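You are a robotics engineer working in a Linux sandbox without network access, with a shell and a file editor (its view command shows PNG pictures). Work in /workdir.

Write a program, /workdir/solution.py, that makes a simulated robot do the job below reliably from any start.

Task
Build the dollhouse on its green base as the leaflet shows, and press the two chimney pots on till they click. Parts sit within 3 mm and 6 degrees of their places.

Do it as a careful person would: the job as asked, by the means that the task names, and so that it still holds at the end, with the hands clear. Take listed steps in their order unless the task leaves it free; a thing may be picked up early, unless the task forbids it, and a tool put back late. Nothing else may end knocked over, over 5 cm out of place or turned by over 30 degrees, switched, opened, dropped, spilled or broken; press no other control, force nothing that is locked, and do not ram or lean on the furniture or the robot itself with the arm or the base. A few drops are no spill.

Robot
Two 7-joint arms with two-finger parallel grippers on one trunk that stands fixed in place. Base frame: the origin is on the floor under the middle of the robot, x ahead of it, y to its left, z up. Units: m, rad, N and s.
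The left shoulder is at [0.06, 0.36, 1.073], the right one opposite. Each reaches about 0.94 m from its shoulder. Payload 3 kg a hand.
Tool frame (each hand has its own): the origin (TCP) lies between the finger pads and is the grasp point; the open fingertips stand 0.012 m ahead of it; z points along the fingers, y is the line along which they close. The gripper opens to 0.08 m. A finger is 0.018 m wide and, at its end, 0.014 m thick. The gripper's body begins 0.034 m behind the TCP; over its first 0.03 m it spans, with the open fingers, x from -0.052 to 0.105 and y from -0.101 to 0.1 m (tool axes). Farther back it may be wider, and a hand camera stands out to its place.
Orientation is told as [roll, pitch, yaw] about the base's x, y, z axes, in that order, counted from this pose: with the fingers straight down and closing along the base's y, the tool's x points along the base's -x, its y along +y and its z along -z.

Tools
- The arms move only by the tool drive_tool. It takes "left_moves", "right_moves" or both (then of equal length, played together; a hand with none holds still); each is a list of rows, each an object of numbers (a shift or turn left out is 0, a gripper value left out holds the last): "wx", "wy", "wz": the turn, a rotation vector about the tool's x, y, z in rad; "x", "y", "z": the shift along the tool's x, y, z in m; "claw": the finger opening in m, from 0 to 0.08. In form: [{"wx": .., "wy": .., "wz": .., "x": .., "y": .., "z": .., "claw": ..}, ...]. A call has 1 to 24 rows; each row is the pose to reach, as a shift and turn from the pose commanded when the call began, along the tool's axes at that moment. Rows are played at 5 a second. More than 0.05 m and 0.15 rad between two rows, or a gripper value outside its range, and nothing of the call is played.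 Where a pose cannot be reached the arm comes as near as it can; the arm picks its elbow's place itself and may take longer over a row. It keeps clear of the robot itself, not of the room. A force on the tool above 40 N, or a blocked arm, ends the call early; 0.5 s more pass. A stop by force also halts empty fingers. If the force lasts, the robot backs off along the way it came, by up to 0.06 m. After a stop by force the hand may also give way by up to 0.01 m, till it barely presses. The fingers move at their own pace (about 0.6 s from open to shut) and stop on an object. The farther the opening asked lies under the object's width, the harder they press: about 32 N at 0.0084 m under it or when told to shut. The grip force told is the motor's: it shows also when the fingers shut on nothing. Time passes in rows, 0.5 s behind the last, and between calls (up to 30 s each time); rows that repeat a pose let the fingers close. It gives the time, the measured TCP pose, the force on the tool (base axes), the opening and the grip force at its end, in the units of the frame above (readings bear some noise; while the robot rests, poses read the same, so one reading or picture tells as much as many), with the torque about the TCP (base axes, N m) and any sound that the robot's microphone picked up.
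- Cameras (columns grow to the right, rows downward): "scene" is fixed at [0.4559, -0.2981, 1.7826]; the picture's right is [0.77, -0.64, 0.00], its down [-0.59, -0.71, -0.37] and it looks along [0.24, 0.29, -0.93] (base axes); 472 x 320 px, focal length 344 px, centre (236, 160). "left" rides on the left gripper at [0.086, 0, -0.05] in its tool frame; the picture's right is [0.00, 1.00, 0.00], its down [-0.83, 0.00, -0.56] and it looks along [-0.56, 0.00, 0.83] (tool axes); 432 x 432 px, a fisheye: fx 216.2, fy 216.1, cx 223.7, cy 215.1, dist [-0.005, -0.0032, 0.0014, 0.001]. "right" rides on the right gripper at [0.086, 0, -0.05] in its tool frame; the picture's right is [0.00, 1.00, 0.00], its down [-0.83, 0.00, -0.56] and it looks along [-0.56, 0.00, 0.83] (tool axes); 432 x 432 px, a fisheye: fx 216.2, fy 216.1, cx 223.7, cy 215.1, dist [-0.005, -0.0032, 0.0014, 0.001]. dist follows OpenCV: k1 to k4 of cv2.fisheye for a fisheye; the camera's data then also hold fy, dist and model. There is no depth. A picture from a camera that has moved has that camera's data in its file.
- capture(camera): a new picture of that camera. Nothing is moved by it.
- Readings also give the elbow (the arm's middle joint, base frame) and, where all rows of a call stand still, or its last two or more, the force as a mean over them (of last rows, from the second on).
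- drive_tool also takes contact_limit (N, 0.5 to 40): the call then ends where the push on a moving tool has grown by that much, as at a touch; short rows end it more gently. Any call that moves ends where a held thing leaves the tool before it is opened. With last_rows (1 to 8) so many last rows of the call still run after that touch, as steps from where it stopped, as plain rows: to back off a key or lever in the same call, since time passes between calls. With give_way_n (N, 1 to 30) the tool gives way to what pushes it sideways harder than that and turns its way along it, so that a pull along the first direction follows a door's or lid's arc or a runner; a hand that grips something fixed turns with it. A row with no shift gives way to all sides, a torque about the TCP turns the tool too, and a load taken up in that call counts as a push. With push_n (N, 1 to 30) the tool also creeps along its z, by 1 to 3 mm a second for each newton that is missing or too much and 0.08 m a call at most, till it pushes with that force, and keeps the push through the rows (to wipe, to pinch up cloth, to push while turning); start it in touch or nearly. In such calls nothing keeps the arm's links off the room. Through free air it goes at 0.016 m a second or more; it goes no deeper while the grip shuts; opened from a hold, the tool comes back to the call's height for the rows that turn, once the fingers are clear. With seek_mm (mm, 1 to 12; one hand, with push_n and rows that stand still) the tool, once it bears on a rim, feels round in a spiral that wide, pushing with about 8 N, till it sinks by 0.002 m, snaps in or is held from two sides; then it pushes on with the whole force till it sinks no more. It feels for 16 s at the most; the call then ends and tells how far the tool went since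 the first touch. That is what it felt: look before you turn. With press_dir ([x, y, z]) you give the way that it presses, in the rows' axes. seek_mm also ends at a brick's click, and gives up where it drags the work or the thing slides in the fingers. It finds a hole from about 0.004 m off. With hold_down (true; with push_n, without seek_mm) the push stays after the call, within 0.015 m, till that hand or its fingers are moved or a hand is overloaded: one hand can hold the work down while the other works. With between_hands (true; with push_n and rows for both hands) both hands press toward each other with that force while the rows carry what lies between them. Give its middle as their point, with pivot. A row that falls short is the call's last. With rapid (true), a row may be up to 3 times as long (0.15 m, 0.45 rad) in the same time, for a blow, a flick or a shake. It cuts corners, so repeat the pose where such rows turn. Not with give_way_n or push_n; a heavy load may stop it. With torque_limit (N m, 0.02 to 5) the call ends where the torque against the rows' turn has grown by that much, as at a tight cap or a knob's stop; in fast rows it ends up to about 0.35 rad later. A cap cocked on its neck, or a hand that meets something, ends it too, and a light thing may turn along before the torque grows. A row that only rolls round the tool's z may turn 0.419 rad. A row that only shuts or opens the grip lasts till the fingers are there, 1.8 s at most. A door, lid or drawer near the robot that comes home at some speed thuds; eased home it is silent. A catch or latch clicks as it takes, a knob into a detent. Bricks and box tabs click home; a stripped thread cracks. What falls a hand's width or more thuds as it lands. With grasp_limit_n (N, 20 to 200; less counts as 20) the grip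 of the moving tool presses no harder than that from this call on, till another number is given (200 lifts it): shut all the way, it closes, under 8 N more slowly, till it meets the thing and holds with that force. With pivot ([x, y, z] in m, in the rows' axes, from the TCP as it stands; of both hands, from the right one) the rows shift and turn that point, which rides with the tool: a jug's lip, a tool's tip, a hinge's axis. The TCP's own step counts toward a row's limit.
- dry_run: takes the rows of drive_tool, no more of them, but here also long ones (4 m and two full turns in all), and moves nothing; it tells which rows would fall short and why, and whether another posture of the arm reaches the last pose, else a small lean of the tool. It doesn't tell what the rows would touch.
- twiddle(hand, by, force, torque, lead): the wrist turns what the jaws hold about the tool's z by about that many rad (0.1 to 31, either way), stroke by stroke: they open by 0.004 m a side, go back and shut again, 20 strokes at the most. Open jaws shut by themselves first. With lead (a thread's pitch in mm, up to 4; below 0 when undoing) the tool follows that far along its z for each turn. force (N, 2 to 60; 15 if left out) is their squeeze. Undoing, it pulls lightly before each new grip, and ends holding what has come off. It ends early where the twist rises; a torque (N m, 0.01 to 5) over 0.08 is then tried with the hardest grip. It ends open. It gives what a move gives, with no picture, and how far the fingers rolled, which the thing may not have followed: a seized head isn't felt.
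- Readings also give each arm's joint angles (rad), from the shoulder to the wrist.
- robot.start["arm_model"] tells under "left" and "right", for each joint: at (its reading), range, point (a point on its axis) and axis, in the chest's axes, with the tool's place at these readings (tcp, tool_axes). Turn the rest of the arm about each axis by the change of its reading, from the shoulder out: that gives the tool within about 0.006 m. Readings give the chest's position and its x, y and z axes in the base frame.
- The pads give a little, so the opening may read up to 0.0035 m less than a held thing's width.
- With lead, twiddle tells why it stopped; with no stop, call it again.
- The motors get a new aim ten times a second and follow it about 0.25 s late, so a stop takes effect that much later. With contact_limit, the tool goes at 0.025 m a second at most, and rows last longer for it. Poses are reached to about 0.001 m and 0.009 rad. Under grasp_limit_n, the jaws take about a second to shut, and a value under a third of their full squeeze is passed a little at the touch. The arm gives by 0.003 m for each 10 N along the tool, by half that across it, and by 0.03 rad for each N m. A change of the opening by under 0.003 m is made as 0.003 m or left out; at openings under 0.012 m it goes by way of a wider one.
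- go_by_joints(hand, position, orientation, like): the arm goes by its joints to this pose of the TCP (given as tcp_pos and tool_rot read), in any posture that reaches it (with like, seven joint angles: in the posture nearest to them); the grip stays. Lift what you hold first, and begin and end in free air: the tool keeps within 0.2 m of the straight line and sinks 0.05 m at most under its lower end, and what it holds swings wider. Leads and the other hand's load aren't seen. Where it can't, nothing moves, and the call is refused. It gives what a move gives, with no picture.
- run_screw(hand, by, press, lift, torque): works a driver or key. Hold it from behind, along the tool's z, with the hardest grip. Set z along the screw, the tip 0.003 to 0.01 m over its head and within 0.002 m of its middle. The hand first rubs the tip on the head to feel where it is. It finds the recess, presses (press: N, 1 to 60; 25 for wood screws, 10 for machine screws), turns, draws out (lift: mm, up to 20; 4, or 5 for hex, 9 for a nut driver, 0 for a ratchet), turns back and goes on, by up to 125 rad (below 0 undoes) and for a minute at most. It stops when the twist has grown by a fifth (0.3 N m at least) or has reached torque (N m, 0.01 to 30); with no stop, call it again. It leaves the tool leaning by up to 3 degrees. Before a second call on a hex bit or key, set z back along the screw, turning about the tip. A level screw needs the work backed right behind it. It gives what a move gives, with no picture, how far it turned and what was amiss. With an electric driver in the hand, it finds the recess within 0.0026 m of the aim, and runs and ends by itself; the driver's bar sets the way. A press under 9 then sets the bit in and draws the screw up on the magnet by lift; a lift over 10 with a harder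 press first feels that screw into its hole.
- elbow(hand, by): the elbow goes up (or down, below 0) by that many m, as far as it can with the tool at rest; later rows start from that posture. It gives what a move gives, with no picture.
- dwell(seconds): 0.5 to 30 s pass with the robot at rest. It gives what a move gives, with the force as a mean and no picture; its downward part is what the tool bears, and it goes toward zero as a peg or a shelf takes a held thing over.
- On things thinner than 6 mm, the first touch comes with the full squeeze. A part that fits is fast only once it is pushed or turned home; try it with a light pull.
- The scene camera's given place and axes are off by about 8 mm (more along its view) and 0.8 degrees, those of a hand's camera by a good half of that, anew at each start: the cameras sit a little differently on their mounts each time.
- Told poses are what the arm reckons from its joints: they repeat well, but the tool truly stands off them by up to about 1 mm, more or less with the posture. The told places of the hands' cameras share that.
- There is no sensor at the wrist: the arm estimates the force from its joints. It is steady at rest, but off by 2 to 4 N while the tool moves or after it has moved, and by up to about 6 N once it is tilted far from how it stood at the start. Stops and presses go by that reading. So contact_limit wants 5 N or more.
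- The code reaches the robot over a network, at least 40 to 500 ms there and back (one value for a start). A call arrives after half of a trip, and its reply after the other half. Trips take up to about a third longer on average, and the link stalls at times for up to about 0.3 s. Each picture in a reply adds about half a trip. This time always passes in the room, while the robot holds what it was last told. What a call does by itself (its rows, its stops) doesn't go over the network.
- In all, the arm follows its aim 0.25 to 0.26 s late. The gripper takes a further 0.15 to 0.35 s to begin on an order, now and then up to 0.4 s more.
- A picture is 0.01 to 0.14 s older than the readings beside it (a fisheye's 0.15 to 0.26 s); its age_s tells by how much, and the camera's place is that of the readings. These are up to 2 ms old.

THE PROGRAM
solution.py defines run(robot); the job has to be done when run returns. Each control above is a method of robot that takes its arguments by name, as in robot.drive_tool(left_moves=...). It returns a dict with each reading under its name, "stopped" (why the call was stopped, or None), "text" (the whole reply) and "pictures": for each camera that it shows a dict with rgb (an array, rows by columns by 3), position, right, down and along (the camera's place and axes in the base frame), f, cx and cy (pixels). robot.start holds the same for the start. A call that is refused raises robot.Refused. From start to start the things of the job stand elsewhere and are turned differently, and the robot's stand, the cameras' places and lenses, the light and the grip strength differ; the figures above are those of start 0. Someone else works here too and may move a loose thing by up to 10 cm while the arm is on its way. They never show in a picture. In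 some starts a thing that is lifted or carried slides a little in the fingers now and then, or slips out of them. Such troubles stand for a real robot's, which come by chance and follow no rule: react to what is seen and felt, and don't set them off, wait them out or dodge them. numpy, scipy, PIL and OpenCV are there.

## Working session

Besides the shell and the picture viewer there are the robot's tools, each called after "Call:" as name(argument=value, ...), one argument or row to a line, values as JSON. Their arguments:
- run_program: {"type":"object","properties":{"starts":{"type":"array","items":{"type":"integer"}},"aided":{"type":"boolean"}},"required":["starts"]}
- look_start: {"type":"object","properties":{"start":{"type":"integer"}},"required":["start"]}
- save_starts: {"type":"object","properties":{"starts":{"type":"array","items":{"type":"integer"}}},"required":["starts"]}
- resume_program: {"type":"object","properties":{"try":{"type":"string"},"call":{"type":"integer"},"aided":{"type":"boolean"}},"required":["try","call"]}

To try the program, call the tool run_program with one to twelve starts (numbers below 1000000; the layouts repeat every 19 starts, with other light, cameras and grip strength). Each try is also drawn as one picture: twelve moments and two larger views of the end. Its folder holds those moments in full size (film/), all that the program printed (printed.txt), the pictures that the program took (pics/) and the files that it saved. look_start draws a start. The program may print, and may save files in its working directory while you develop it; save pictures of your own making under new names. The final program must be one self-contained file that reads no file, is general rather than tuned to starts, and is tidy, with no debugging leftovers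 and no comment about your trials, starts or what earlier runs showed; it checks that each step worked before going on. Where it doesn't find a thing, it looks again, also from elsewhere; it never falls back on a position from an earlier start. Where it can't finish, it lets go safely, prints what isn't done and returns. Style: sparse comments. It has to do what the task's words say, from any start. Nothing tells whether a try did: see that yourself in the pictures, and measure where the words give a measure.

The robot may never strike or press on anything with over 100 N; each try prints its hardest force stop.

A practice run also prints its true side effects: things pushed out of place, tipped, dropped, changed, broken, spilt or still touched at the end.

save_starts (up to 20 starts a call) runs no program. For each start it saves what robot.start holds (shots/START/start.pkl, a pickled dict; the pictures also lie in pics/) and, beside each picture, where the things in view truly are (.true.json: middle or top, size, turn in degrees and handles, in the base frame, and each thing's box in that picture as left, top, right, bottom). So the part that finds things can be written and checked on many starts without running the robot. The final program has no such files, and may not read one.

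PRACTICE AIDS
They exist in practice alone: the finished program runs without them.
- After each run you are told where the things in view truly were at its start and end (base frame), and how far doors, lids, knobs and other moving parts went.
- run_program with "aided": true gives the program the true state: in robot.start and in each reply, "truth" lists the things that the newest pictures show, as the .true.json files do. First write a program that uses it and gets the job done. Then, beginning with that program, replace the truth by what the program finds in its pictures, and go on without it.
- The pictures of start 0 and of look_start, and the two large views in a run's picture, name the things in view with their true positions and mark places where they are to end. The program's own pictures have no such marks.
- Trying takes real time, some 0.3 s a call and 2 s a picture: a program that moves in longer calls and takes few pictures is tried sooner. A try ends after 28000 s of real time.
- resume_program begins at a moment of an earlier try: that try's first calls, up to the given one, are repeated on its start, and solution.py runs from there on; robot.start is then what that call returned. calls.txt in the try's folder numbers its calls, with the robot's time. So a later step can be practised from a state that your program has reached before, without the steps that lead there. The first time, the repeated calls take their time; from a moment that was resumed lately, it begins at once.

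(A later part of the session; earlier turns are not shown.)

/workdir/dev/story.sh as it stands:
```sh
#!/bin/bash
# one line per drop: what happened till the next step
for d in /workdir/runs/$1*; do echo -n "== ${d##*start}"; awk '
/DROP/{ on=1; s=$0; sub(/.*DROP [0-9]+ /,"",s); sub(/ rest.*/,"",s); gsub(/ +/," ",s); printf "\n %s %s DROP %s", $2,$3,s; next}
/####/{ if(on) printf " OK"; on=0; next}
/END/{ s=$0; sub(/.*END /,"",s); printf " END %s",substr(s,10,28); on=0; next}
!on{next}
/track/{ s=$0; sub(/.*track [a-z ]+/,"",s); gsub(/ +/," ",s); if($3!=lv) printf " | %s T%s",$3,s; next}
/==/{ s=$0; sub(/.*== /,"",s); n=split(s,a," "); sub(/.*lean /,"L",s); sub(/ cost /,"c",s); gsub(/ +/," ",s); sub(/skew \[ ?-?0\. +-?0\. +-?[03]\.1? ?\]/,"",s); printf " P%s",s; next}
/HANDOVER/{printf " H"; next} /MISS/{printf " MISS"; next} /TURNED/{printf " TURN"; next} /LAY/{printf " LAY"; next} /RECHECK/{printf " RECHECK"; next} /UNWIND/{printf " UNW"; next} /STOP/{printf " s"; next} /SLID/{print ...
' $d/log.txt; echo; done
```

Call:
run_program(
  starts=[700,701,702,703,704,705,706,707,708,709,710,711],
)

```text
start 700: the program ran to its end; ended at 1704 s after 641 calls; force stops 0; side effects: house wall00 on the floor; picture: runs/026_start700/film.png
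truly, at the start (base frame, m): house base middle [0.828, 0.007, 0.729], turned -92.0 degrees; staircase middle [0.88, -0.465, 0.764], turned -80.0 degrees; door wall middle [0.835, 0.292, 0.769], turned -96.0 degrees; toy door middle [0.783, 0.4, 0.756], turned -96.0 degrees; toy window middle [0.776, 0.332, 0.746], turned -96.0 degrees; side wall middle [0.648, 0.387, 0.769], turned 0.0 degrees; inner wall middle [0.648, 0.349, 0.769], turned 0.0 degrees; side wall middle [0.648, 0.311, 0.769], turned 0.0 degrees; house floor middle [0.683, -0.036, 0.742], turned -90.0 degrees; window wall middle [0.884, 0.287, 0.769], turned -96.0 degrees; toy window middle [0.769, 0.264, 0.746], turned -96.0 degrees; toy window middle [0.762, 0.197, 0.746], turned -96.0 degrees; side wall middle [0.647, 0.273, 0.769], turned 0.0 degrees; inner wall middle [0.647, 0.235, 0.769], turned 0.0 degrees; side wall middle [0.647, 0.197, 0.769], turned 0.0 degrees; house floor middle [0.811, -0.262, 0.742], turned -98.0 degrees
truly, at the end (base frame, m): house base middle [0.811, 0.031, 0.729], turned -92.0 degrees; staircase middle [0.808, 0.004, 0.768], turned -93.0 degrees; side wall middle [0.025, 0.442, 0.004], turned 151.0 degrees; inner wall middle [0.809, 0.031, 0.852], turned -2.0 degrees; side wall middle [0.805, -0.06, 0.852], turned 178.0 degrees; house floor middle [0.813, 0.031, 0.813], turned -92.0 degrees; window wall middle [0.859, 0.029, 0.852], turned -92.0 degrees; toy window middle [0.857, -0.018, 0.865], turned -92.0 degrees; side wall middle [0.812, 0.122, 0.773], turned -2.0 degrees; inner wall middle [0.808, 0.031, 0.773], turned -2.0 degrees; side wall middle [0.805, -0.06, 0.773], turned -2.0 degrees; house floor middle [0.813, 0.031, 0.892], turned -92.0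 degrees; house roof middle [0.653, -0.223, 0.767], turned -98.0 degrees; chimney pot middle [0.685, -0.421, 0.732], turned -74.0 degrees; chimney pot middle [0.724, -0.447, 0.732], turned -91.0 degrees; wall holder middle [0.648, 0.289, 0.727], turned -90.0 degrees
Stopped: the side wall is not to be found 6
Stopped: the roof is not to be found 3

start 701: the program ran to its end; ended at 1723 s after 641 calls; force stops 0; side effects: none; picture: runs/026_start701/film.png
truly, at the start (base frame, m): house base middle [0.813, -0.033, 0.729], turned -86.0 degrees; staircase middle [0.842, -0.424, 0.764], turned -103.0 degrees; door wall middle [0.84, 0.301, 0.769], turned -90.0 degrees; toy door middle [0.777, 0.403, 0.756], turned -90.0 degrees; toy window middle [0.777, 0.335, 0.746], turned -90.0 degrees; side wall middle [0.644, 0.418, 0.769], turned -4.0 degrees; inner wall middle [0.642, 0.38, 0.769], turned -4.0 degrees; side wall middle [0.639, 0.342, 0.769], turned -4.0 degrees; house floor middle [0.633, 0.066, 0.742], turned -70.0 degrees; window wall middle [0.89, 0.301, 0.769], turned -90.0 degrees; toy window middle [0.777, 0.267, 0.746], turned -90.0 degrees; toy window middle [0.778, 0.199, 0.746], turned -90.0 degrees; side wall middle [0.637, 0.304, 0.769], turned -4.0 degrees; inner wall middle [0.634, 0.266, 0.769], turned -4.0 degrees; side wall middle [0.632, 0.228, 0.769], turned -4.0 degrees; house floor middle [0.814, -0.27, 0.742], turned -93.0 degrees
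truly, at the end (base frame, m): house base middle [0.789, 0.04, 0.729], turned -88.0 degrees; staircase middle [0.788, 0.013, 0.768], turned -87.0 degrees; door wall middle [0.836, 0.042, 0.773], turned -88.0 degrees; side wall middle [0.784, 0.131, 0.852], turned 2.0 degrees; inner wall middle [0.786, 0.04, 0.852], turned -178.0 degrees; side wall middle [0.789, -0.051, 0.852], turned 2.0 degrees; house floor middle [0.79, 0.04, 0.812], turned -88.0 degrees; window wall middle [0.836, 0.042, 0.852], turned -88.0 degrees; toy window middle [0.837, -0.006, 0.865], turned -88.0 degrees; side wall middle [0.783, 0.131, 0.773], turned 2.0 degrees; inner wall middle [0.786, 0.04, 0.773], turned 2.0 degrees; side wall middle [0.789, -0.051, 0.773], turned -178.0 degrees; house floor middle [0.791, 0.04, 0.891], turned -88.0 degrees; house roof middle [0.664, -0.044, 0.754], turned -88.0 degrees; chimney pot middle [0.706, -0.425, 0.732], turned -70.0 degrees; chimney pot middle [0.756, -0.449, 0.732], turned -101.0 degrees
Stopped: the roof is not to be found 3

start 702: the program ran to its end; ended at 2094 s after 910 calls; force stops 12, the hardest at 44 N; side effects: none; picture: runs/026_start702/film.png
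truly, at the start (base frame, m): house base middle [0.822, -0.02, 0.729], turned -77.0 degrees; staircase middle [0.835, -0.459, 0.764], turned -82.0 degrees; door wall middle [0.855, 0.285, 0.769], turned -74.0 degrees; toy door middle [0.766, 0.365, 0.756], turned -74.0 degrees; toy window middle [0.785, 0.3, 0.746], turned -74.0 degrees; side wall middle [0.644, 0.424, 0.769], turned -4.0 degrees; inner wall middle [0.641, 0.386, 0.769], turned -4.0 degrees; side wall middle [0.639, 0.348, 0.769], turned -4.0 degrees; house floor middle [0.645, -0.018, 0.742], turned -79.0 degrees; window wall middle [0.903, 0.3, 0.769], turned -74.0 degrees; toy window middle [0.804, 0.235, 0.746], turned -74.0 degrees; toy window middle [0.823, 0.17, 0.746], turned -74.0 degrees; side wall middle [0.637, 0.31, 0.769], turned -4.0 degrees; inner wall middle [0.634, 0.273, 0.769], turned -4.0 degrees; side wall middle [0.632, 0.235, 0.769], turned -4.0 degrees; house floor middle [0.835, -0.265, 0.742], turned -84.0 degrees
truly, at the end (base frame, m): house base middle [0.793, 0.011, 0.729], turned -90.0 degrees; staircase middle [0.791, -0.016, 0.768], turned -90.0 degrees; door wall middle [0.84, 0.011, 0.773], turned -90.0 degrees; side wall middle [0.791, 0.052, 0.821], turned 0.0 degrees; inner wall middle [0.79, 0.011, 0.852], turned 0.0 degrees; side wall middle [0.79, -0.08, 0.852], turned 0.0 degrees; house floor middle [0.794, 0.011, 0.812], turned -90.0 degrees; side wall middle [0.79, 0.102, 0.773], turned 0.0 degrees; inner wall middle [0.79, 0.011, 0.773], turned 0.0 degrees; side wall middle [0.791, -0.08, 0.773], turned 0.0 degrees; house roof middle [0.79, 0.011, 0.925], turned -90.0 degrees; chimney pot middle [0.791, 0.079, 0.966], turned 80.0 degrees; chimney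 pot middle [0.79, -0.057, 0.966], turned 65.0 degrees; wall holder middle [0.641, 0.327, 0.727], turned -94.0 degrees; board rest middle [0.646, -0.262, 0.729], turned -87.0 degrees; pram body middle [0.659, -0.653, 0.745], turned -90.0 degrees
Stopped: the side wall is not to be found 6
done

start 703: the program ran to its end; ended at 1294 s after 571 calls; force stops 0; side effects: none; picture: runs/026_start703/film.png
truly, at the start (base frame, m): house base middle [0.821, -0.037, 0.729], turned -92.0 degrees; staircase middle [0.894, -0.455, 0.764], turned -87.0 degrees; door wall middle [0.845, 0.292, 0.769], turned -92.0 degrees; toy door middle [0.786, 0.396, 0.756], turned -92.0 degrees; toy window middle [0.784, 0.328, 0.746], turned -92.0 degrees; side wall middle [0.638, 0.399, 0.769], turned 4.0 degrees; inner wall middle [0.64, 0.361, 0.769], turned 4.0 degrees; side wall middle [0.643, 0.323, 0.769], turned 4.0 degrees; house floor middle [0.66, -0.05, 0.742], turned -95.0 degrees; window wall middle [0.895, 0.291, 0.769], turned -92.0 degrees; toy window middle [0.781, 0.261, 0.746], turned -92.0 degrees; toy window middle [0.779, 0.193, 0.746], turned -92.0 degrees; side wall middle [0.645, 0.285, 0.769], turned 4.0 degrees; inner wall middle [0.648, 0.247, 0.769], turned 4.0 degrees; side wall middle [0.65, 0.209, 0.769], turned 4.0 degrees; house floor middle [0.817, -0.265, 0.742], turned -90.0 degrees
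truly, at the end (base frame, m): house base middle [0.793, 0.036, 0.729], turned -94.0 degrees; staircase middle [0.79, 0.009, 0.768], turned -95.0 degrees; door wall middle [0.84, 0.033, 0.773], turned -94.0 degrees; side wall middle [0.797, 0.127, 0.852], turned -4.0 degrees; inner wall middle [0.791, 0.036, 0.852], turned -4.0 degrees; side wall middle [0.784, -0.054, 0.852], turned 176.0 degrees; house floor middle [0.795, 0.036, 0.812], turned -94.0 degrees; side wall middle [0.797, 0.127, 0.773], turned -4.0 degrees; inner wall middle [0.79, 0.036, 0.773], turned -5.0 degrees; side wall middle [0.784, -0.054, 0.773], turned -4.0 degrees; house roof middle [0.79, 0.036, 0.925], turned -94.0 degrees; chimney pot middle [0.796, 0.104, 0.966], turned -23.0 degrees; chimney pot middle [0.785, -0.031, 0.966], turned 158.0 degrees; wall holder middle [0.644, 0.301, 0.727], turned -86.0 degrees; board rest middle [0.668, -0.306, 0.729], turned -90.0 degrees; pram body middle [0.659, -0.653, 0.745], turned -90.0 degrees
done

start 704: the program ran to its end; ended at 4817 s after 2253 calls; force stops 0; side effects: none; picture: runs/026_start704/film.png
truly, at the start (base frame, m): house base middle [0.813, -0.012, 0.729], turned -87.0 degrees; staircase middle [0.891, -0.451, 0.764], turned -126.0 degrees; door wall middle [0.825, 0.273, 0.769], turned -86.0 degrees; toy door middle [0.755, 0.37, 0.756], turned -86.0 degrees; toy window middle [0.759, 0.302, 0.746], turned -86.0 degrees; side wall middle [0.619, 0.43, 0.769], turned 3.0 degrees; inner wall middle [0.621, 0.392, 0.769], turned 3.0 degrees; side wall middle [0.623, 0.354, 0.769], turned 3.0 degrees; house floor middle [0.625, -0.004, 0.742], turned -96.0 degrees; window wall middle [0.875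, 0.277, 0.769], turned -86.0 degrees; toy window middle [0.764, 0.235, 0.746], turned -86.0 degrees; toy window middle [0.769, 0.167, 0.746], turned -86.0 degrees; side wall middle [0.625, 0.316, 0.769], turned 3.0 degrees; inner wall middle [0.627, 0.278, 0.769], turned 3.0 degrees; side wall middle [0.629, 0.24, 0.769], turned 3.0 degrees; house floor middle [0.83, -0.262, 0.742], turned -87.0 degrees
truly, at the end (base frame, m): house base middle [0.758, 0.01, 0.729], turned -97.0 degrees; staircase middle [0.753, -0.017, 0.768], turned -98.0 degrees; door wall middle [0.805, 0.004, 0.773], turned -97.0 degrees; toy door middle [0.81, 0.052, 0.776], turned -97.0 degrees; toy window middle [0.812, 0.053, 0.865], turned -97.0 degrees; inner wall middle [0.756, 0.011, 0.852], turned -7.0 degrees; side wall middle [0.728, -0.02, 0.852], turned -8.0 degrees; house floor middle [0.759, 0.01, 0.812], turned -97.0 degrees; window wall middle [0.805, 0.005, 0.852], turned -97.0 degrees; toy window middle [0.799, -0.043, 0.865], turned -97.0 degrees; toy window middle [0.799, -0.043, 0.786], turned -97.0 degrees; side wall middle [0.766, 0.101, 0.773], turned 173.0 degrees; inner wall middle [0.755, 0.011, 0.773], turned -7.0 degrees; side wall middle [0.744, -0.08, 0.773], turned -7.0 degrees; house floor middle [0.832, -0.27, 0.742], turned -97.0 degrees; house roof middle [0.659, -0.263, 0.767], turned -97.0 degrees
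Stopped: the side wall could not be set 7
Stopped: the side wall is not to be found 6
Stopped: the floor could not be set 4

start 705: the program ran to its end; ended at 2800 s after 916 calls; force stops 0; side effects: none; picture: runs/026_start705/film.png
truly, at the start (base frame, m): house base middle [0.815, -0.023, 0.729], turned -94.0 degrees; staircase middle [0.849, -0.452, 0.764], turned -90.0 degrees; door wall middle [0.835, 0.303, 0.769], turned -93.0 degrees; toy door middle [0.777, 0.408, 0.756], turned -93.0 degrees; toy window middle [0.773, 0.34, 0.746], turned -93.0 degrees; side wall middle [0.621, 0.402, 0.769], turned 14.0 degrees; inner wall middle [0.631, 0.365, 0.769], turned 14.0 degrees; side wall middle [0.64, 0.328, 0.769], turned 14.0 degrees; house floor middle [0.625, 0.03, 0.742], turned -102.0 degrees; window wall middle [0.885, 0.3, 0.769], turned -93.0 degrees; toy window middle [0.77, 0.272, 0.746], turned -93.0 degrees; toy window middle [0.767, 0.204, 0.746], turned -93.0 degrees; side wall middle [0.649, 0.291, 0.769], turned 14.0 degrees; inner wall middle [0.659, 0.254, 0.769], turned 14.0 degrees; side wall middle [0.668, 0.217, 0.769], turned 14.0 degrees; house floor middle [0.821, -0.259, 0.742], turned -86.0 degrees
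truly, at the end (base frame, m): house base middle [0.753, 0.022, 0.729], turned -102.0 degrees; door wall middle [0.799, 0.013, 0.773], turned -102.0 degrees; side wall middle [0.981, 0.373, 0.724], turned -4.0 degrees; inner wall middle [0.751, 0.023, 0.852], turned -12.0 degrees; side wall middle [0.732, -0.066, 0.852], turned -12.0 degrees; house floor middle [0.754, 0.022, 0.812], turned -102.0 degrees; side wall middle [0.769, 0.112, 0.773], turned -12.0 degrees; inner wall middle [0.75, 0.022, 0.773], turned -12.0 degrees; side wall middle [0.731, -0.066, 0.773], turned 168.0 degrees; house floor middle [0.754, 0.022, 0.891], turned -102.0 degrees; house roof middle [0.75, 0.023, 0.925], turned -102.0 degrees; chimney pot middle [0.736, -0.043, 0.966], turned -129.0 degrees; chimney pot middle [0.74, -0.144, 0.728], turned 17.0 degrees; wall holder middle [0.645, 0.308, 0.727], turned -76.0 degrees; board rest middle [0.681, -0.272, 0.729], turned -90.0 degrees; pram body middle [0.659, -0.653, 0.745], turned -90.0 degrees
Stopped: the side wall is not to be found 6
Stopped: the chimney pot could not be set 2
done

start 706: the program ran to its end; ended at 2091 s after 765 calls; force stops 0; side effects: none; picture: runs/026_start706/film.png
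truly, at the start (base frame, m): house base middle [0.804, -0.037, 0.729], turned -91.0 degrees; staircase middle [0.837, -0.437, 0.764], turned -90.0 degrees; door wall middle [0.845, 0.289, 0.769], turned -90.0 degrees; toy door middle [0.782, 0.391, 0.756], turned -90.0 degrees; toy window middle [0.782, 0.323, 0.746], turned -90.0 degrees; side wall middle [0.629, 0.335, 0.769], turned 12.0 degrees; inner wall middle [0.637, 0.298, 0.769], turned 12.0 degrees; side wall middle [0.645, 0.26, 0.769], turned 12.0 degrees; house floor middle [0.618, -0.015, 0.742], turned -97.0 degrees; window wall middle [0.895, 0.289, 0.769], turned -90.0 degrees; toy window middle [0.782, 0.255, 0.746], turned -90.0 degrees; toy window middle [0.782, 0.187, 0.746], turned -90.0 degrees; side wall middle [0.653, 0.223, 0.769], turned 12.0 degrees; inner wall middle [0.661, 0.186, 0.769], turned 12.0 degrees; side wall middle [0.67, 0.149, 0.769], turned 12.0 degrees; house floor middle [0.823, -0.272, 0.742], turned -89.0 degrees
truly, at the end (base frame, m): house base middle [0.755, 0.017, 0.729], turned -101.0 degrees; staircase middle [0.748, -0.01, 0.768], turned -101.0 degrees; door wall middle [0.803, 0.007, 0.773], turned -101.0 degrees; toy window middle [0.828, 0.051, 0.864], turned -101.0 degrees; side wall middle [0.771, 0.125, 0.76], turned -10.0 degrees; inner wall middle [0.661, 0.182, 0.777], turned 90.0 degrees; side wall middle [0.746, -0.075, 0.858], turned 169.0 degrees; house floor middle [0.761, 0.015, 0.819], turned -101.0 degrees; window wall middle [0.816, 0.005, 0.851], turned -101.0 degrees; toy window middle [0.795, -0.04, 0.786], turned -101.0 degrees; side wall middle [0.769, 0.103, 0.773], turned -11.0 degrees; inner wall middle [0.752, 0.017, 0.773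], turned 169.0 degrees; side wall middle [0.735, -0.072, 0.773], turned 170.0 degrees; house floor middle [0.824, -0.272, 0.742], turned -34.0 degrees; house roof middle [0.642, -0.261, 0.767], turned -98.0 degrees; chimney pot middle [0.703, -0.451, 0.732], turned -95.0 degrees
Stopped: the side wall could not be set 6
Stopped: the right hand cannot reach its place 5
Stopped: the base is not to be found 4

start 707: the program ran to its end; ended at 1385 s after 579 calls; force stops 1, the hardest at 40 N; side effects: house roof on the floor; house pot1 on the floor; picture: runs/026_start707/film.png
truly, at the start (base frame, m): house base middle [0.84, -0.014, 0.729], turned -93.0 degrees; staircase middle [0.946, -0.457, 0.764], turned -126.0 degrees; door wall middle [0.845, 0.294, 0.769], turned -72.0 degrees; toy door middle [0.755, 0.372, 0.756], turned -72.0 degrees; toy window middle [0.775, 0.307, 0.746], turned -72.0 degrees; side wall middle [0.642, 0.393, 0.769], turned -3.0 degrees; inner wall middle [0.64, 0.355, 0.769], turned -3.0 degrees; side wall middle [0.638, 0.317, 0.769], turned -3.0 degrees; house floor middle [0.646, 0.021, 0.742], turned -94.0 degrees; window wall middle [0.893, 0.309, 0.769], turned -72.0 degrees; toy window middle [0.796, 0.243, 0.746], turned -72.0 degrees; toy window middle [0.816, 0.178, 0.746], turned -72.0 degrees; side wall middle [0.636, 0.28, 0.769], turned -3.0 degrees; inner wall middle [0.635, 0.242, 0.769], turned -3.0 degrees; side wall middle [0.633, 0.204, 0.769], turned -3.0 degrees; house floor middle [0.833, -0.258, 0.742], turned -92.0 degrees
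truly, at the end (base frame, m): house base middle [0.773, 0.02, 0.729], turned -96.0 degrees; staircase middle [0.769, -0.007, 0.768], turned -95.0 degrees; door wall middle [0.82, 0.016, 0.773], turned -96.0 degrees; toy window middle [0.825, 0.063, 0.865], turned -96.0 degrees; side wall middle [0.779, 0.111, 0.852], turned -6.0 degrees; inner wall middle [0.77, 0.021, 0.852], turned 175.0 degrees; side wall middle [0.761, -0.07, 0.852], turned -6.0 degrees; house floor middle [0.774, 0.02, 0.812], turned -96.0 degrees; window wall middle [0.82, 0.016, 0.852], turned -96.0 degrees; toy window middle [0.814, -0.031, 0.865], turned -96.0 degrees; side wall middle [0.779, 0.111, 0.773], turned -6.0 degrees; inner wall middle [0.77, 0.02, 0.773], turned -5.0 degrees; side wall middle [0.761, -0.07, 0.773], turned -5.0 degrees; house floor middle [0.774, 0.021, 0.891], turned -96.0 degrees; house roof middle [0.281, 0.048, 0.063], turned 42.0 degrees; chimney pot middle [0.633, 0.237, 0.746], turned -55.0 degrees
Stopped: the right hand met something on its way 1

start 708: the program ran to its end; ended at 1418 s after 580 calls; force stops 0; side effects: none; picture: runs/026_start708/film.png
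truly, at the start (base frame, m): house base middle [0.809, 0.001, 0.729], turned -93.0 degrees; staircase middle [0.839, -0.427, 0.764], turned -81.0 degrees; door wall middle [0.878, 0.273, 0.769], turned -92.0 degrees; toy door middle [0.818, 0.377, 0.756], turned -92.0 degrees; toy window middle [0.816, 0.309, 0.746], turned -92.0 degrees; side wall middle [0.695, 0.373, 0.769], turned -16.0 degrees; inner wall middle [0.684, 0.337, 0.769], turned -16.0 degrees; side wall middle [0.674, 0.3, 0.769], turned -16.0 degrees; house floor middle [0.647, -0.026, 0.742], turned -80.0 degrees; window wall middle [0.928, 0.272, 0.769], turned -92.0 degrees; toy window middle [0.814, 0.241, 0.746], turned -92.0 degrees; toy window middle [0.812, 0.173, 0.746], turned -92.0 degrees; side wall middle [0.663, 0.264, 0.769], turned -16.0 degrees; inner wall middle [0.653, 0.227, 0.769], turned -16.0 degrees; side wall middle [0.642, 0.191, 0.769], turned -16.0 degrees; house floor middle [0.829, -0.264, 0.742], turned -98.0 degrees
truly, at the end (base frame, m): house base middle [0.794, 0.019, 0.729], turned -96.0 degrees; staircase middle [0.79, -0.008, 0.768], turned -95.0 degrees; door wall middle [0.841, 0.014, 0.773], turned -96.0 degrees; side wall middle [0.8, 0.11, 0.852], turned 174.0 degrees; inner wall middle [0.791, 0.019, 0.852], turned -6.0 degrees; side wall middle [0.781, -0.071, 0.852], turned 174.0 degrees; house floor middle [0.795, 0.019, 0.812], turned -96.0 degrees; window wall middle [0.84, 0.014, 0.852], turned -96.0 degrees; toy window middle [0.836, -0.033, 0.865], turned -96.0 degrees; side wall middle [0.8, 0.11, 0.773], turned -6.0 degrees; inner wall middle [0.791, 0.019, 0.773], turned 174.0 degrees; side wall middle [0.782, -0.071, 0.773], turned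 175.0 degrees; house floor middle [0.795, 0.019, 0.891], turned -96.0 degrees; house roof middle [0.721, -0.203, 0.765], turned -111.0 degrees; chimney pot middle [0.67, -0.433, 0.732], turned -127.0 degrees; chimney pot middle [0.744, -0.412, 0.732], turned -85.0 degrees
Stopped: the roof is not to be found 3

start 709: the program ran to its end; ended at 2053 s after 726 calls; force stops 0; side effects: none; picture: runs/026_start709/film.png
truly, at the start (base frame, m): house base middle [0.828, -0.022, 0.729], turned -96.0 degrees; staircase middle [0.845, -0.43, 0.764], turned -98.0 degrees; door wall middle [0.839, 0.283, 0.769], turned -96.0 degrees; toy door middle [0.787, 0.391, 0.756], turned -96.0 degrees; toy window middle [0.78, 0.324, 0.746], turned -96.0 degrees; side wall middle [0.636, 0.367, 0.769], turned 1.0 degrees; inner wall middle [0.636, 0.329, 0.769], turned 1.0 degrees; side wall middle [0.636, 0.291, 0.769], turned 1.0 degrees; house floor middle [0.645, -0.002, 0.742], turned -100.0 degrees; window wall middle [0.889, 0.279, 0.769], turned -96.0 degrees; toy window middle [0.773, 0.256, 0.746], turned -96.0 degrees; toy window middle [0.767, 0.188, 0.746], turned -96.0 degrees; side wall middle [0.637, 0.253, 0.769], turned 1.0 degrees; inner wall middle [0.637, 0.215, 0.769], turned 1.0 degrees; side wall middle [0.638, 0.177, 0.769], turned 1.0 degrees; house floor middle [0.826, -0.273, 0.742], turned -90.0 degrees
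truly, at the end (base frame, m): house base middle [0.78, 0.025, 0.729], turned -100.0 degrees; door wall middle [0.826, 0.017, 0.773], turned -100.0 degrees; inner wall middle [0.778, 0.026, 0.852], turned -11.0 degrees; side wall middle [0.761, -0.063, 0.852], turned -11.0 degrees; house floor middle [0.782, 0.025, 0.812], turned -101.0 degrees; side wall middle [0.694, 0.218, 0.724], turned -90.0 degrees; inner wall middle [0.778, 0.026, 0.773], turned 170.0 degrees; side wall middle [0.761, -0.064, 0.773], turned -10.0 degrees; house roof middle [0.779, 0.027, 0.925], turned -101.0 degrees; chimney pot middle [0.765, -0.04, 0.966], turned -83.0 degrees; chimney pot middle [0.792, 0.093, 0.966], turned 77.0 degrees; wall holder middle [0.597, 0.277, 0.727], turned -97.0 degrees; board rest middle [0.638, -0.28, 0.729], turned -109.0 degrees; pram body middle [0.659, -0.653, 0.745], turned -90.0 degrees
Stopped: the side wall could not be set 13
done

start 710: the program ran to its end; ended at 2219 s after 799 calls; force stops 0; side effects: house wall00 on the floor; picture: runs/026_start710/film.png
truly, at the start (base frame, m): house base middle [0.814, -0.003, 0.729], turned -99.0 degrees; staircase middle [0.855, -0.4, 0.764], turned -89.0 degrees; door wall middle [0.849, 0.293, 0.769], turned -89.0 degrees; toy door middle [0.784, 0.394, 0.756], turned -89.0 degrees; toy window middle [0.786, 0.326, 0.746], turned -89.0 degrees; side wall middle [0.624, 0.407, 0.769], turned 16.0 degrees; inner wall middle [0.634, 0.37, 0.769], turned 16.0 degrees; side wall middle [0.645, 0.334, 0.769], turned 16.0 degrees; house floor middle [0.63, 0.041, 0.742], turned -89.0 degrees; window wall middle [0.899, 0.294, 0.769], turned -89.0 degrees; toy window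 middle [0.787, 0.258, 0.746], turned -89.0 degrees; toy window middle [0.788, 0.19, 0.746], turned -89.0 degrees; side wall middle [0.655, 0.297, 0.769], turned 16.0 degrees; inner wall middle [0.666, 0.261, 0.769], turned 16.0 degrees; side wall middle [0.676, 0.224, 0.769], turned 16.0 degrees; house floor middle [0.813, -0.239, 0.742], turned -90.0 degrees
truly, at the end (base frame, m): house base middle [0.763, 0.027, 0.729], turned -99.0 degrees; staircase middle [0.757, 0.001, 0.768], turned -100.0 degrees; door wall middle [0.809, 0.021, 0.773], turned -99.0 degrees; toy window middle [0.817, 0.069, 0.865], turned -99.0 degrees; side wall middle [0.299, -0.057, 0.004], turned 100.0 degrees; inner wall middle [0.634, 0.368, 0.769], turned 16.0 degrees; side wall middle [0.746, -0.061, 0.852], turned -9.0 degrees; house floor middle [0.63, 0.043, 0.742], turned -90.0 degrees; window wall middle [0.81, 0.021, 0.852], turned -99.0 degrees; toy window middle [0.802, -0.025, 0.865], turned -99.0 degrees; toy window middle [0.803, -0.026, 0.786], turned -99.0 degrees; side wall middle [0.773, 0.118, 0.773], turned -9.0 degrees; inner wall middle [0.756, 0.068, 0.742], turned -15.0 degrees; side wall middle [0.657, -0.026, 0.751], turned -144.0 degrees; house floor middle [0.764, 0.028, 0.812], turned -99.0 degrees; house roof middle [0.651, -0.268, 0.767], turned -90.0 degrees
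Stopped: the side wall is not to be found 14
Stopped: the inner wall could not be set 12
Stopped: the side wall is not to be found 6

start 711: the program ran to its end; ended at 1568 s after 578 calls; force stops 0; side effects: none; picture: runs/026_start711/film.png
truly, at the start (base frame, m): house base middle [0.812, -0.003, 0.729], turned -93.0 degrees; staircase middle [0.84, -0.41, 0.764], turned -99.0 degrees; door wall middle [0.839, 0.31, 0.769], turned -89.0 degrees; toy door middle [0.775, 0.412, 0.756], turned -89.0 degrees; toy window middle [0.776, 0.344, 0.746], turned -89.0 degrees; side wall middle [0.626, 0.346, 0.769], turned -1.0 degrees; inner wall middle [0.625, 0.308, 0.769], turned -1.0 degrees; side wall middle [0.625, 0.27, 0.769], turned -1.0 degrees; house floor middle [0.652, 0.003, 0.742], turned -81.0 degrees; window wall middle [0.889, 0.311, 0.769], turned -89.0 degrees; toy window middle [0.777, 0.276, 0.746], turned -89.0 degrees; toy window middle [0.778, 0.208, 0.746], turned -89.0 degrees; side wall middle [0.624, 0.232, 0.769], turned -1.0 degrees; inner wall middle [0.624, 0.194, 0.769], turned -1.0 degrees; side wall middle [0.623, 0.156, 0.769], turned -1.0 degrees; house floor middle [0.83, -0.259, 0.742], turned -95.0 degrees
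truly, at the end (base frame, m): house base middle [0.777, 0.048, 0.729], turned -86.0 degrees; staircase middle [0.777, 0.021, 0.768], turned -86.0 degrees; door wall middle [0.829, 0.052, 0.773], turned -86.0 degrees; toy window middle [0.844, 0.102, 0.863], turned -86.0 degrees; side wall middle [0.631, 0.21, 0.742], turned 178.0 degrees; inner wall middle [0.625, 0.309, 0.769], turned -1.0 degrees; side wall middle [0.607, 0.14, 0.738], turned -17.0 degrees; house floor middle [0.789, 0.049, 0.818], turned -86.0 degrees; window wall middle [0.844, 0.053, 0.851], turned -86.0 degrees; toy window middle [0.851, 0.006, 0.863], turned -86.0 degrees; side wall middle [0.767, 0.138, 0.773], turned 5.0 degrees; inner wall middle [0.774, 0.048, 0.773], turned 4.0 degrees; side wall middle [0.781, -0.043, 0.773], turned 4.0 degrees; house floor middle [0.83, -0.259, 0.742], turned -95.0 degrees; house roof middle [0.669, -0.276, 0.767], turned -95.0 degrees; chimney pot middle [0.696, -0.427, 0.732], turned -90.0 degrees
Stopped: the right hand cannot reach its place 7
Stopped: the right hand cannot reach its place 6
Stopped: the right hand cannot reach its place 5
```

```bash
cd /workdir && sed -i 's|/HANDOVER/{printf " H"; next}|/HANDOVER/{printf " H"; next} /DRAG/{printf " DRAG"; next} /IN LINE/{printf " INLINE"; next}|' dev/story.sh && dev/story.sh 026_start7 | sed -E 's/ hand \[/ [/; s/ skew \[[^]]*\]/ sk/g; s/\[ +/[/g; s/ +\]/]/g' | cut -c1-520
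```

```text
== 700
 c79 v26 DROP door [0.859 0.078 0.912] | v30 T0.70 [0.82 0.058 0.762] up [-1. 0.02 -0.02] PL15c25.9 w15  H H OK
 c214 v66 DROP inner wall [0.793 0.031 0.924] | v70 T0.73 [0.808 0.047 0.778] up [0.51 0.05 0.86] PL31c33.5 w8  H H RECHECK OK
 c364 v112 DROP side wall [0.623 0.291 0.912] | v116 T0.47 [0.655 0.312 0.778] up [-0. -0.09 1.] | v120 T0.80 [0.615 0.312 0.773] up [-0. -0.15 0.99] PL11c1.5 w8 sk OK
 c413 v128 DROP side wall [0.754 0.201 0.944] | v132 T0.26 [0.813 0.12 0.85] up [-0.18 -0.02 0.98] | v136 T0.19 [0.812 0.123 0.853] up [0.14 -0.04 0.99] | v140 T0.26 [0.812 0.124 0.851] up [0.05 -0.04 1.] | v144 T0.58 [0.593 0.207 0.771] up [0.58 0.47 0.67] PL38c0.7 w8 sk | v149 T0.21 [0.428 0.001 0.75] up [-0.32 -0.24 0.92] | v153 T0.20 [0.416 0.091 0.761] up [0.43 -0.13 -0.9] | v157 T0.42 [0.565 0.233 0.739] up [-0.55 0.48 0.68] | v161 T0.59 [0.588 0.2 0.765] up [0.59 0.46 0.67] PL40c1.1 w8 sk | v166 T0.17 [0.454
 c590 v193 DROP roof [0.662 -0.219 0.991] | v197 T0.48 [0.645 -0.223 0.755] up [-0.01 0.03 1.] | v201 T0.45 [0.66 -0.226 0.761] up [0.11 0.01 0.99] | v205 T0.32 [0.645 -0.282 0.773] up [-0.01 0.02 1.] | v209 T0.34 [0.644 -0.283 0.773] up [-0. 0.01 1.] END the roof is not to be found'
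== 701
 c119 v38 DROP side wall [0.67 0.116 0.911] | v42 T0.84 [0.789 0.156 0.741] up [1. 0.07 0.02] PL19c12.1 w70  H UNW OK
 c203 v63 DROP inner wall [0.617 0.266 0.893] | v67 T0.80 [0.64 0.295 0.738] up [1. 0. -0.] PL30c15.4 w32  H UNW OK
 c452 v132 DROP inner wall [0.775 0.039 0.993] | v136 T0.74 [0.656 -0.006 0.737] up [0.93 -0.01 -0.37] PL8c1.9 w32  s H UNW OK
 c523 v151 DROP roof [0.714 0.04 1.028] UNW | v155 T0.63 [0.668 0.05 0.748] up [0. -0.58 -0.82] DRAG | v159 T0.63 [0.664 0.043 0.749] up [-0. 0.59 -0.81] DRAG | v163 T0.64 [0.656 0.035 0.75] up [0.05 0.63 -0.77] DRAG | v167 T0.64 [0.659 -0.005 0.75] up [-0.06 -0.64 -0.77] DRAG | v171 T0.55 [0.662 -0.044 0.751] up [0.05 0.63 -0.77] | v175 T0.56 [0.662 -0.044 0.751] up [0.05 0.63 -0.77] | v179 T0.29 [0.662 -0.029 0.75] up [0.07 0.62 -0.78] | v183 T0.32 [0.661 -0.028 0.755] up [0.09 0.63 -0.77] END the roof is not to 
== 702
 c181 v57 DROP inner wall [0.767 0.009 0.907] | v61 T0.76 [0.78 0.051 0.741] up [1. -0. 0.01] DRAG | v65 T0.76 [0.761 0.048 0.741] up [-1. 0. -0.] PL20c19.4 w32 sk H OK
 c342 v105 DROP side wall [0.775 0.098 0.994] | v109 T0.30 [0.783 0.101 0.848] up [0.12 -0.12 0.99] | v113 T0.28 [0.782 0.101 0.851] up [0.11 0.04 0.99] | v117 T0.47 [0.592 -0.33 0.785] up [0.47 -0.01 -0.88] | v121 T0.46 [0.601 0.163 0.786] up [0.54 -0. 0.84] END the side wall is not to be f
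 c396 v123 DROP inner wall [0.634 0.386 0.819] s | v127 T0.82 [0.653 0.323 0.737] up [1. 0. -0.01] PL0c8.4 w32  H s SLID s s s SLID SLID s SLID s s s s s s s s s s s s s s LAY | v183 T0.71 [0.831 -0.205 0.789] up [-0. -0. 1.] PL15c0.3 w8  SLID s s s SLID s s s s s SLID SLID s s s OK
 c784 v255 DROP roof [0.645 -0.264 0.888] | v259 T0.78 [0.659 -0.261 0.771] up [0. -0.01 1.] PL15c1.5 w60  s
 c802 v261 DROP roof [0.658 -0.26 0.917] | v265 T0.33 [0.639 -0.237 0.739] up [0.01 -0.59 -0.81] | v269 T0.76 [0.644 -0.238 0.771] up [0. -0.01 1.] PL15c1.1 w60  OK
== 703
 c121 v39 DROP side wall [0.753 -0.024 0.915] | v43 T0.77 [0.667 0.109 0.724] up [-1. -0.01 0.] PL30c22.0 w70  H UNW OK
 c196 v60 DROP inner wall [0.772 0.038 0.908] | v64 T0.74 [0.789 0.052 0.776] up [0.51 0. 0.86] PL34c33.6 w8  H H OK
 c337 v101 DROP side wall [0.627 0.32 0.82] | v105 T0.75 [0.643 0.321 0.769] up [0. 0. 1.] PL20c0.7 w8 sk OK
 c434 v131 DROP roof [0.676 -0.184 0.991] | v135 T0.78 [0.647 -0.232 0.771] up [-0.1 0.02 1.] PL20c1.7 w60  OK
 c507 v154 DROP chimney pot [0.711 -0.44 0.843] | v158 T0.79 [0.729 -0.446 0.729] up [1. 0.06 0.06] PL15c12.0 w16  H UNW RECHECK
== 704
 c132 v44 DROP side wall [0.737 -0.079 0.915] | v48 T0.76 [0.743 -0.08 0.773] up [-0. -0. 1.] INLINE RECHECK OK
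 c163 v55 DROP side wall [0.74 0.129 0.916] | v59 T0.74 [0.601 0.131 0.762] up [-0. 0.16 -0.99] PL24c2.1 w8  H OK
 c214 v69 DROP inner wall [0.674 0.158 0.916] | v73 T0.78 [0.682 0.134 0.739] up [-0.95 -0.12 0.29] PL18c5.5 w32  H OK
 c338 v107 DROP side wall [0.718 -0.017 0.994] | v111 T0.34 [0.737 -0.082 0.824] up [-0.05 0.99 0.14] | v115 T0.32 [0.742 -0.083 0.85] up [-0.01 1. 0.01] | v119 T0.41 [0.743 -0.081 0.853] up [-0.17 -0.03 0.99] | v123 T0.62 [0.73 -0.058 0.84] up [-0.21 -0.01 0.98] PL20c0.3 w8  | v128 T0.33 [0.732 -0.062 0.847] up [-0.33 -0.1 0.94] | v132 T0.31 [0.735 -0.062 0.833] up [0.36 -0.93 0.05] | v136 T0.44 [0.578 -0.386 0.786] up [-0.19 0.87 0.45] | v140 T0.60 [0.73 -0.057 0.838] up [0.1 0.05 0.99] PL19c1.1 w8  | v145 T0.33 
 c854 v312 DROP side wall [0.719 0.191 0.948] | v316 T0.23 [0.766 0.104 0.853] up [-0.08 -0.03 1.] | v320 T0.28 [0.531 0.156 0.767] up [-0.02 -0.99 -0.1] | v324 T0.27 [0.764 0.104 0.856] up [0.02 -0.02 1.] | v328 T0.41 [0.595 0.216 0.803] up [-0.11 -0.05 0.99] END the side wall is not to be f
 c1640 v576 DROP floor [0.794 -0.285 0.856] | v580 T0.84 [0.829 -0.267 0.743] up [-0. 0. 1.] PL0c0.0 w36  s s s s s s s s s s s s s s LAY s s | v624 T0.85 [0.829 -0.268 0.743] up [0. 0. 1.] PL0c0.0 w36  s s s s s s s s s s s s s s LAY s s | v660 T0.85 [0.831 -0.269 0.743] up [0. 0. 1.] PL0c0.0 w36  s s s s s s s s s s s s s s LAY s s | v688 T0.85 [0.832 -0.268 0.743] up [0. 0. 1.] PL0c0.0 w36  s s s s s s s s s s s s s s LAY s s | v734 T0.85 [0.831 -0.269 0.743] up [0. 0. 1.] PL0c0.0 w36  s s s s s s s s s s s s s 
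== 705
 c119 v38 DROP side wall [0.719 -0.064 0.908] | v42 T0.82 [0.697 -0.11 0.734] up [0.96 -0. -0.27] DRAG | v46 T0.78 [0.715 -0.088 0.741] up [-0.9 -0. -0.43] DRAG | v50 T0.82 [0.68 -0.09 0.737] up [0.94 -0.02 -0.35] PL16c21.8 w70 sk H UNW RECHECK OK
 c236 v69 DROP inner wall [0.651 0.253 0.82] | v73 T0.78 [0.659 0.256 0.77] up [-0. -0. 1.] PL0c0.6 w8  OK
 c345 v104 DROP window [0.774 0.206 0.945] | v108 T0.74 [0.742 0.219 0.742] up [0.43 -0.9 -0.08] PL23c40.1 w44  TURN PL23c32.4 w44  H UNW H UNW OK
 c435 v128 DROP side wall [0.672 0.287 0.913] | v132 T0.24 [0.514 0.115 0.721] up [-0.92 -0.37 0.12] | v136 T0.23 [0.516 0.132 0.761] up [-0.09 0.99 -0.09] | v140 T0.29 [0.619 0.39 0.763] up [0.19 0.1 -0.98] | v144 T0.51 [0.969 0.374 0.705] up [0.73 -0.68 -0.03] END the side wall is not to be f
 c554 v168 DROP chimney pot [0.744 -0.216 0.873] | v172 T0.78 [0.749 -0.139 0.73] up [-0.12 0.99 0.05] PL15c28.9 w16  LAY s s | v178 T0.81 [0.748 -0.138 0.728] up [0.08 -1. -0.03] PL15c28.9 w16  LAY s s | v184 T0.79 [0.744 -0.14 0.729] up [1. 0.07 -0.02] PL15c28.9 w16  LAY s s | v190 T0.82 [0.744 -0.141 0.728] up [-0.37 0.93 0.01] PL15c28.9 w16  LAY s s | v196 T0.79 [0.743 -0.141 0.728] up [-0.99 -0.11 -0.] PL15c28.9 w16  LAY s s | v202 T0.78 [0.742 -0.141 0.728] up [0.06 -1. -0.01] PL15c28.9 w16  LAY s s | v208 T0
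 c829 v240 DROP chimney pot [0.628 -0.414 0.764] s | v244 T0.82 [0.633 -0.407 0.729] up [0.61 -0.79 0.03] PL15c12.0 w16  H s
 c849 v246 DROP chimney pot [0.638 -0.416 0.842] | v250 T0.80 [0.665 -0.442 0.73] up [-0.67 0.74 0.05] PL15c13.6 w16  H SLID UNW RECHECK
== 706
 c144 v47 DROP side wall [0.723 -0.07 0.907] | v51 T0.82 [0.712 -0.061 0.741] up [1. 0.01 -0.03] PL0c40.7 w70 sk H H s OK
 c228 v70 DROP inner wall [0.739 0.019 0.915] | v74 T0.68 [0.696 -0.016 0.749] up [0.9 -0.02 -0.44] PL41c31.5 w32  H H UNW OK
 c388 v117 DROP side wall [0.636 0.258 0.912] | v121 T0.82 [0.645 0.261 0.768] up [0. 0. 1.] PL15c0.5 w8 sk OK
 c428 v130 DROP side wall [0.748 0.112 0.986] | v134 T0.60 [0.771 0.131 0.757] up [0.24 -0.02 0.97] DRAG | v138 T0.70 [0.772 0.128 0.76] up [-0.34 -0.01 0.94] PL54c60.2 w8 sk UNW s s MISS | v144 T0.71 [0.772 0.128 0.76] up [-0.34 -0.01 0.94] PL54c100.3 w8 sk s s MISS | v150 T0.69 [0.772 0.128 0.76] up [-0.35 -0.01 0.94] PL54c140.0 w8 sk s s MISS | v156 T0.70 [0.772 0.128 0.76] up [-0.35 -0. 0.94] PL54c180.4 w8 sk s s MISS | v162 T0.69 [0.772 0.128 0.76] up [-0.35 -0.01 0.94] PL54c220.6 w8 sk s s MISS | v168 T0.69 [
== 707
 c140 v45 DROP side wall [0.751 -0.069 0.908] | v49 T0.75 [0.756 -0.068 0.781] up [0. -0. 1.] PL15c0.4 w8  OK
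 c180 v57 DROP side wall [0.768 0.112 0.909] | v61 T0.77 [0.779 0.11 0.773] up [0. -0. 1.] INLINE OK
 c332 v104 DROP inner wall [0.632 0.354 0.894] | v108 T0.82 [0.639 0.353 0.769] up [-0. -0. 1.] PL15c0.3 w8 sk OK
 c420 v131 DROP chimney pot [0.704 -0.41 0.764] | v135 T0.79 [0.687 -0.4 0.729] up [-0.22 -0.98 -0.01] PL15c12.0 w16  H OK
 c476 v147 DROP chimney pot [0.761 -0.05 1.016] | v151 T0.55 [0.764 -0.044 0.946] up [0.87 0.41 -0.26] | v155 T0.54 [0.764 -0.048 0.948] up [0.34 0.65 -0.68] | v159 T0.61 [0.747 -0.079 0.954] up [0.79 0.22 0.57] PL37c7.8 w16 sk | v164 T0.69 [0.775 0.088 0.963] up [0.19 0.13 0.97] PL4c4.2 w16 sk SLID s END the right hand met something
== 708
 c85 v27 DROP door [0.846 0.06 0.909] | v31 T0.66 [0.728 0.036 0.746] up [0.09 -0.99 0.07] PL0c30.5 w64  H H OK
 c171 v52 DROP side wall [0.619 0.198 0.82] | v56 T0.78 [0.643 0.191 0.769] up [0. 0. 1.] PL20c1.5 w8 sk s
 c188 v58 DROP side wall [0.658 0.187 0.815] | v62 T0.80 [0.643 0.19 0.769] up [-0. -0. 1.] PL20c1.2 w8  OK
 c246 v76 DROP inner wall [0.773 0.021 0.908] | v80 T0.76 [0.794 0.063 0.741] up [1. -0.02 0.] DRAG | v84 T0.79 [0.754 0.062 0.742] up [-1. 0.01 -0.] PL0c18.9 w32  H OK
 c390 v118 DROP side wall [0.659 0.304 0.882] | v122 T0.80 [0.674 0.3 0.769] up [-0. 0. 1.] PL20c0.9 w8 sk UNW RECHECK OK
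 c441 v133 DROP side wall [0.794 0.11 0.994] | v137 T0.75 [0.692 0.147 0.765] up [0. -1. 0.] PL55c10.0 w8 sk UNW UNW OK
 c531 v158 DROP roof [0.688 -0.154 0.99] | v162 T0.41 [0.722 -0.202 0.763] up [0.04 -0.01 1.] | v166 T0.28 [0.718 -0.204 0.736] up [-0.03 0.55 -0.84] | v170 T0.30 [0.75 -0.219 0.748] up [0.27 -0.82 -0.51] | v174 T0.16 [0.704 -0.117 0.816] up [0.99 -0.11 0.04] END the roof is not to be found'
== 709
 c142 v46 DROP side wall [0.673 0.215 0.913] | v50 T0.77 [0.731 0.264 0.746] up [0.82 0. 0.58] PL39c41.0 w8 sk MISS | v56 T0.80 [0.728 0.274 0.735] up [0.95 -0.01 0.3] DRAG | v60 T0.81 [0.736 0.25 0.732] up [-0.97 -0.04 0.22] DRAG s | v64 T0.83 [0.731 0.25 0.724] up [-1. -0.01 -0.04] DRAG | v68 T0.82 [0.715 0.25 0.724] up [-1. -0.01 -0.] DRAG | v72 T0.84 [0.707 0.25 0.724] up [1. 0. 0.01] DRAG | v76 T0.83 [0.7 0.25 0.724] up [-1. -0.01 0.01] DRAG | v80 T0.83 [0.693 0.25 0.724] up [1. 0.01 0.] PL0c50.8 w5  H SLID LA
 c344 v106 DROP inner wall [0.574 0.223 0.894] | v110 T0.82 [0.589 0.222 0.769] up [-0. 0. 1.] PL15c0.7 w8 sk OK
 c570 v178 DROP chimney pot [0.749 -0.444 0.817] | v182 T0.85 [0.751 -0.445 0.733] up [0.01 -0.02 1.] PL25c2.2 w16 sk RECHECK OK
 c622 v193 DROP chimney pot [0.718 -0.256 0.878] | v197 T0.73 [0.714 -0.197 0.728] up [0.96 -0.26 -0.03] PL15c22.5 w16  s s MISS | v203 T0.77 [0.714 -0.197 0.729] up [0.99 -0.11 0.] PL15c32.0 w16  s s MISS | v209 T0.75 [0.714 -0.197 0.729] up [0.02 1. 0.01] DRAG UNW | v213 T0.80 [0.714 -0.202 0.729] up [0.87 0.49 0.01] PL15c12.0 w16  H SLID UNW
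== 710
 c89 v31 DROP door [0.797 0.296 0.888] | v35 T0.71 [0.833 0.346 0.741] up [0. -1. -0.02] PL31c29.4 w44 sk H OK
 c162 v53 DROP side wall [0.736 -0.028 0.914] | v57 T0.54 [0.701 -0.105 0.73] up [-0.83 0.09 0.55] | v61 T0.81 [0.708 -0.092 0.739] up [-0.95 -0.17 -0.26] PL18c41.6 w70 sk H H UNW s s SLID s s s s s s s s s s s s s s LAY | v131 T0.28 [0.636 0.009 0.79] up [-0.12 -0.14 0.98] | v135 T0.28 [0.635 0.007 0.794] up [0.12 0.14 0.98] | v139 T0.39 [0.638 0.001 0.79] up [-0.08 0.17 0.98] | v143 T0.36 [0.637 0.017 0.793] up [0.32 0.04 -0.95] END the side wall is not to be f
 c447 v151 DROP inner wall [0.746 0.06 0.916] | v155 T0.73 [0.74 0.057 0.751] up [-0.97 0.01 0.25] PL17c20.7 w70 sk MISS | v161 T0.71 [0.745 0.072 0.742] up [1. 0.01 -0.] DRAG | v165 T0.72 [0.73 0.062 0.742] up [-1. -0.01 0.] DRAG | v169 T0.72 [0.746 0.072 0.742] up [1. 0. -0.] DRAG | v173 T0.69 [0.735 0.066 0.741] up [1. 0.01 0.01] DRAG | v177 T0.69 [0.751 0.072 0.742] up [-1. 0. 0.] DRAG | v181 T0.69 [0.738 0.065 0.742] up [-1. -0. 0.01] DRAG | v185 T0.70 [0.752 0.071 0.742] up [-1. 0. 0.] DRAG | v189 T0.70 [0.73
 c747 v242 DROP side wall [0.616 0.403 0.912] | v246 T0.20 [0.398 0.441 0.785] up [-0.12 0.67 -0.74] | v250 T0.19 [0.412 0.527 0.776] up [0.14 0.98 0.11] | v254 T0.27 [0.63 -0.036 0.857] up [-0.52 -0.84 -0.16] | v258 T0.42 [0.573 0.206 0.781] up [0.07 -0.04 1.] END the side wall is not to be f
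== 711
 c79 v26 DROP door [0.822 0.102 0.911] | v30 T0.68 [0.821 0.1 0.776] up [-0.01 -0.01 1.] INLINE RECHECK OK
 c131 v44 DROP side wall [0.766 -0.043 0.916] | v48 T0.73 [0.777 -0.04 0.777] up [-0.15 -0.1 0.98] PL27c0.7 w8  OK
 c283 v90 DROP side wall [0.73 0.044 0.997] | v94 T0.83 [0.691 0.067 0.786] up [-0. 0.99 -0.11] PL55c4.9 w8 sk UNW UNW UNW END the right hand cannot reach 
 c366 v112 DROP side wall [0.688 0.243 0.921] | v116 T0.82 [0.723 0.197 0.739] up [1. 0.04 0.08] PL18c21.8 w70 sk s s MISS | v122 T0.81 [0.723 0.197 0.739] up [1. 0.02 0.09] DRAG | v126 T0.78 [0.728 0.214 0.733] up [0.98 -0.07 0.17] PL10c13.5 w70  H H UNW UNW UNW END the right hand cannot reach 
 c500 v150 DROP inner wall [0.617 0.309 0.886] | v154 T0.83 [0.625 0.309 0.769] up [0. -0. 1.] PL15c0.3 w8 sk UNW UNW UNW END the right hand cannot reach 
```

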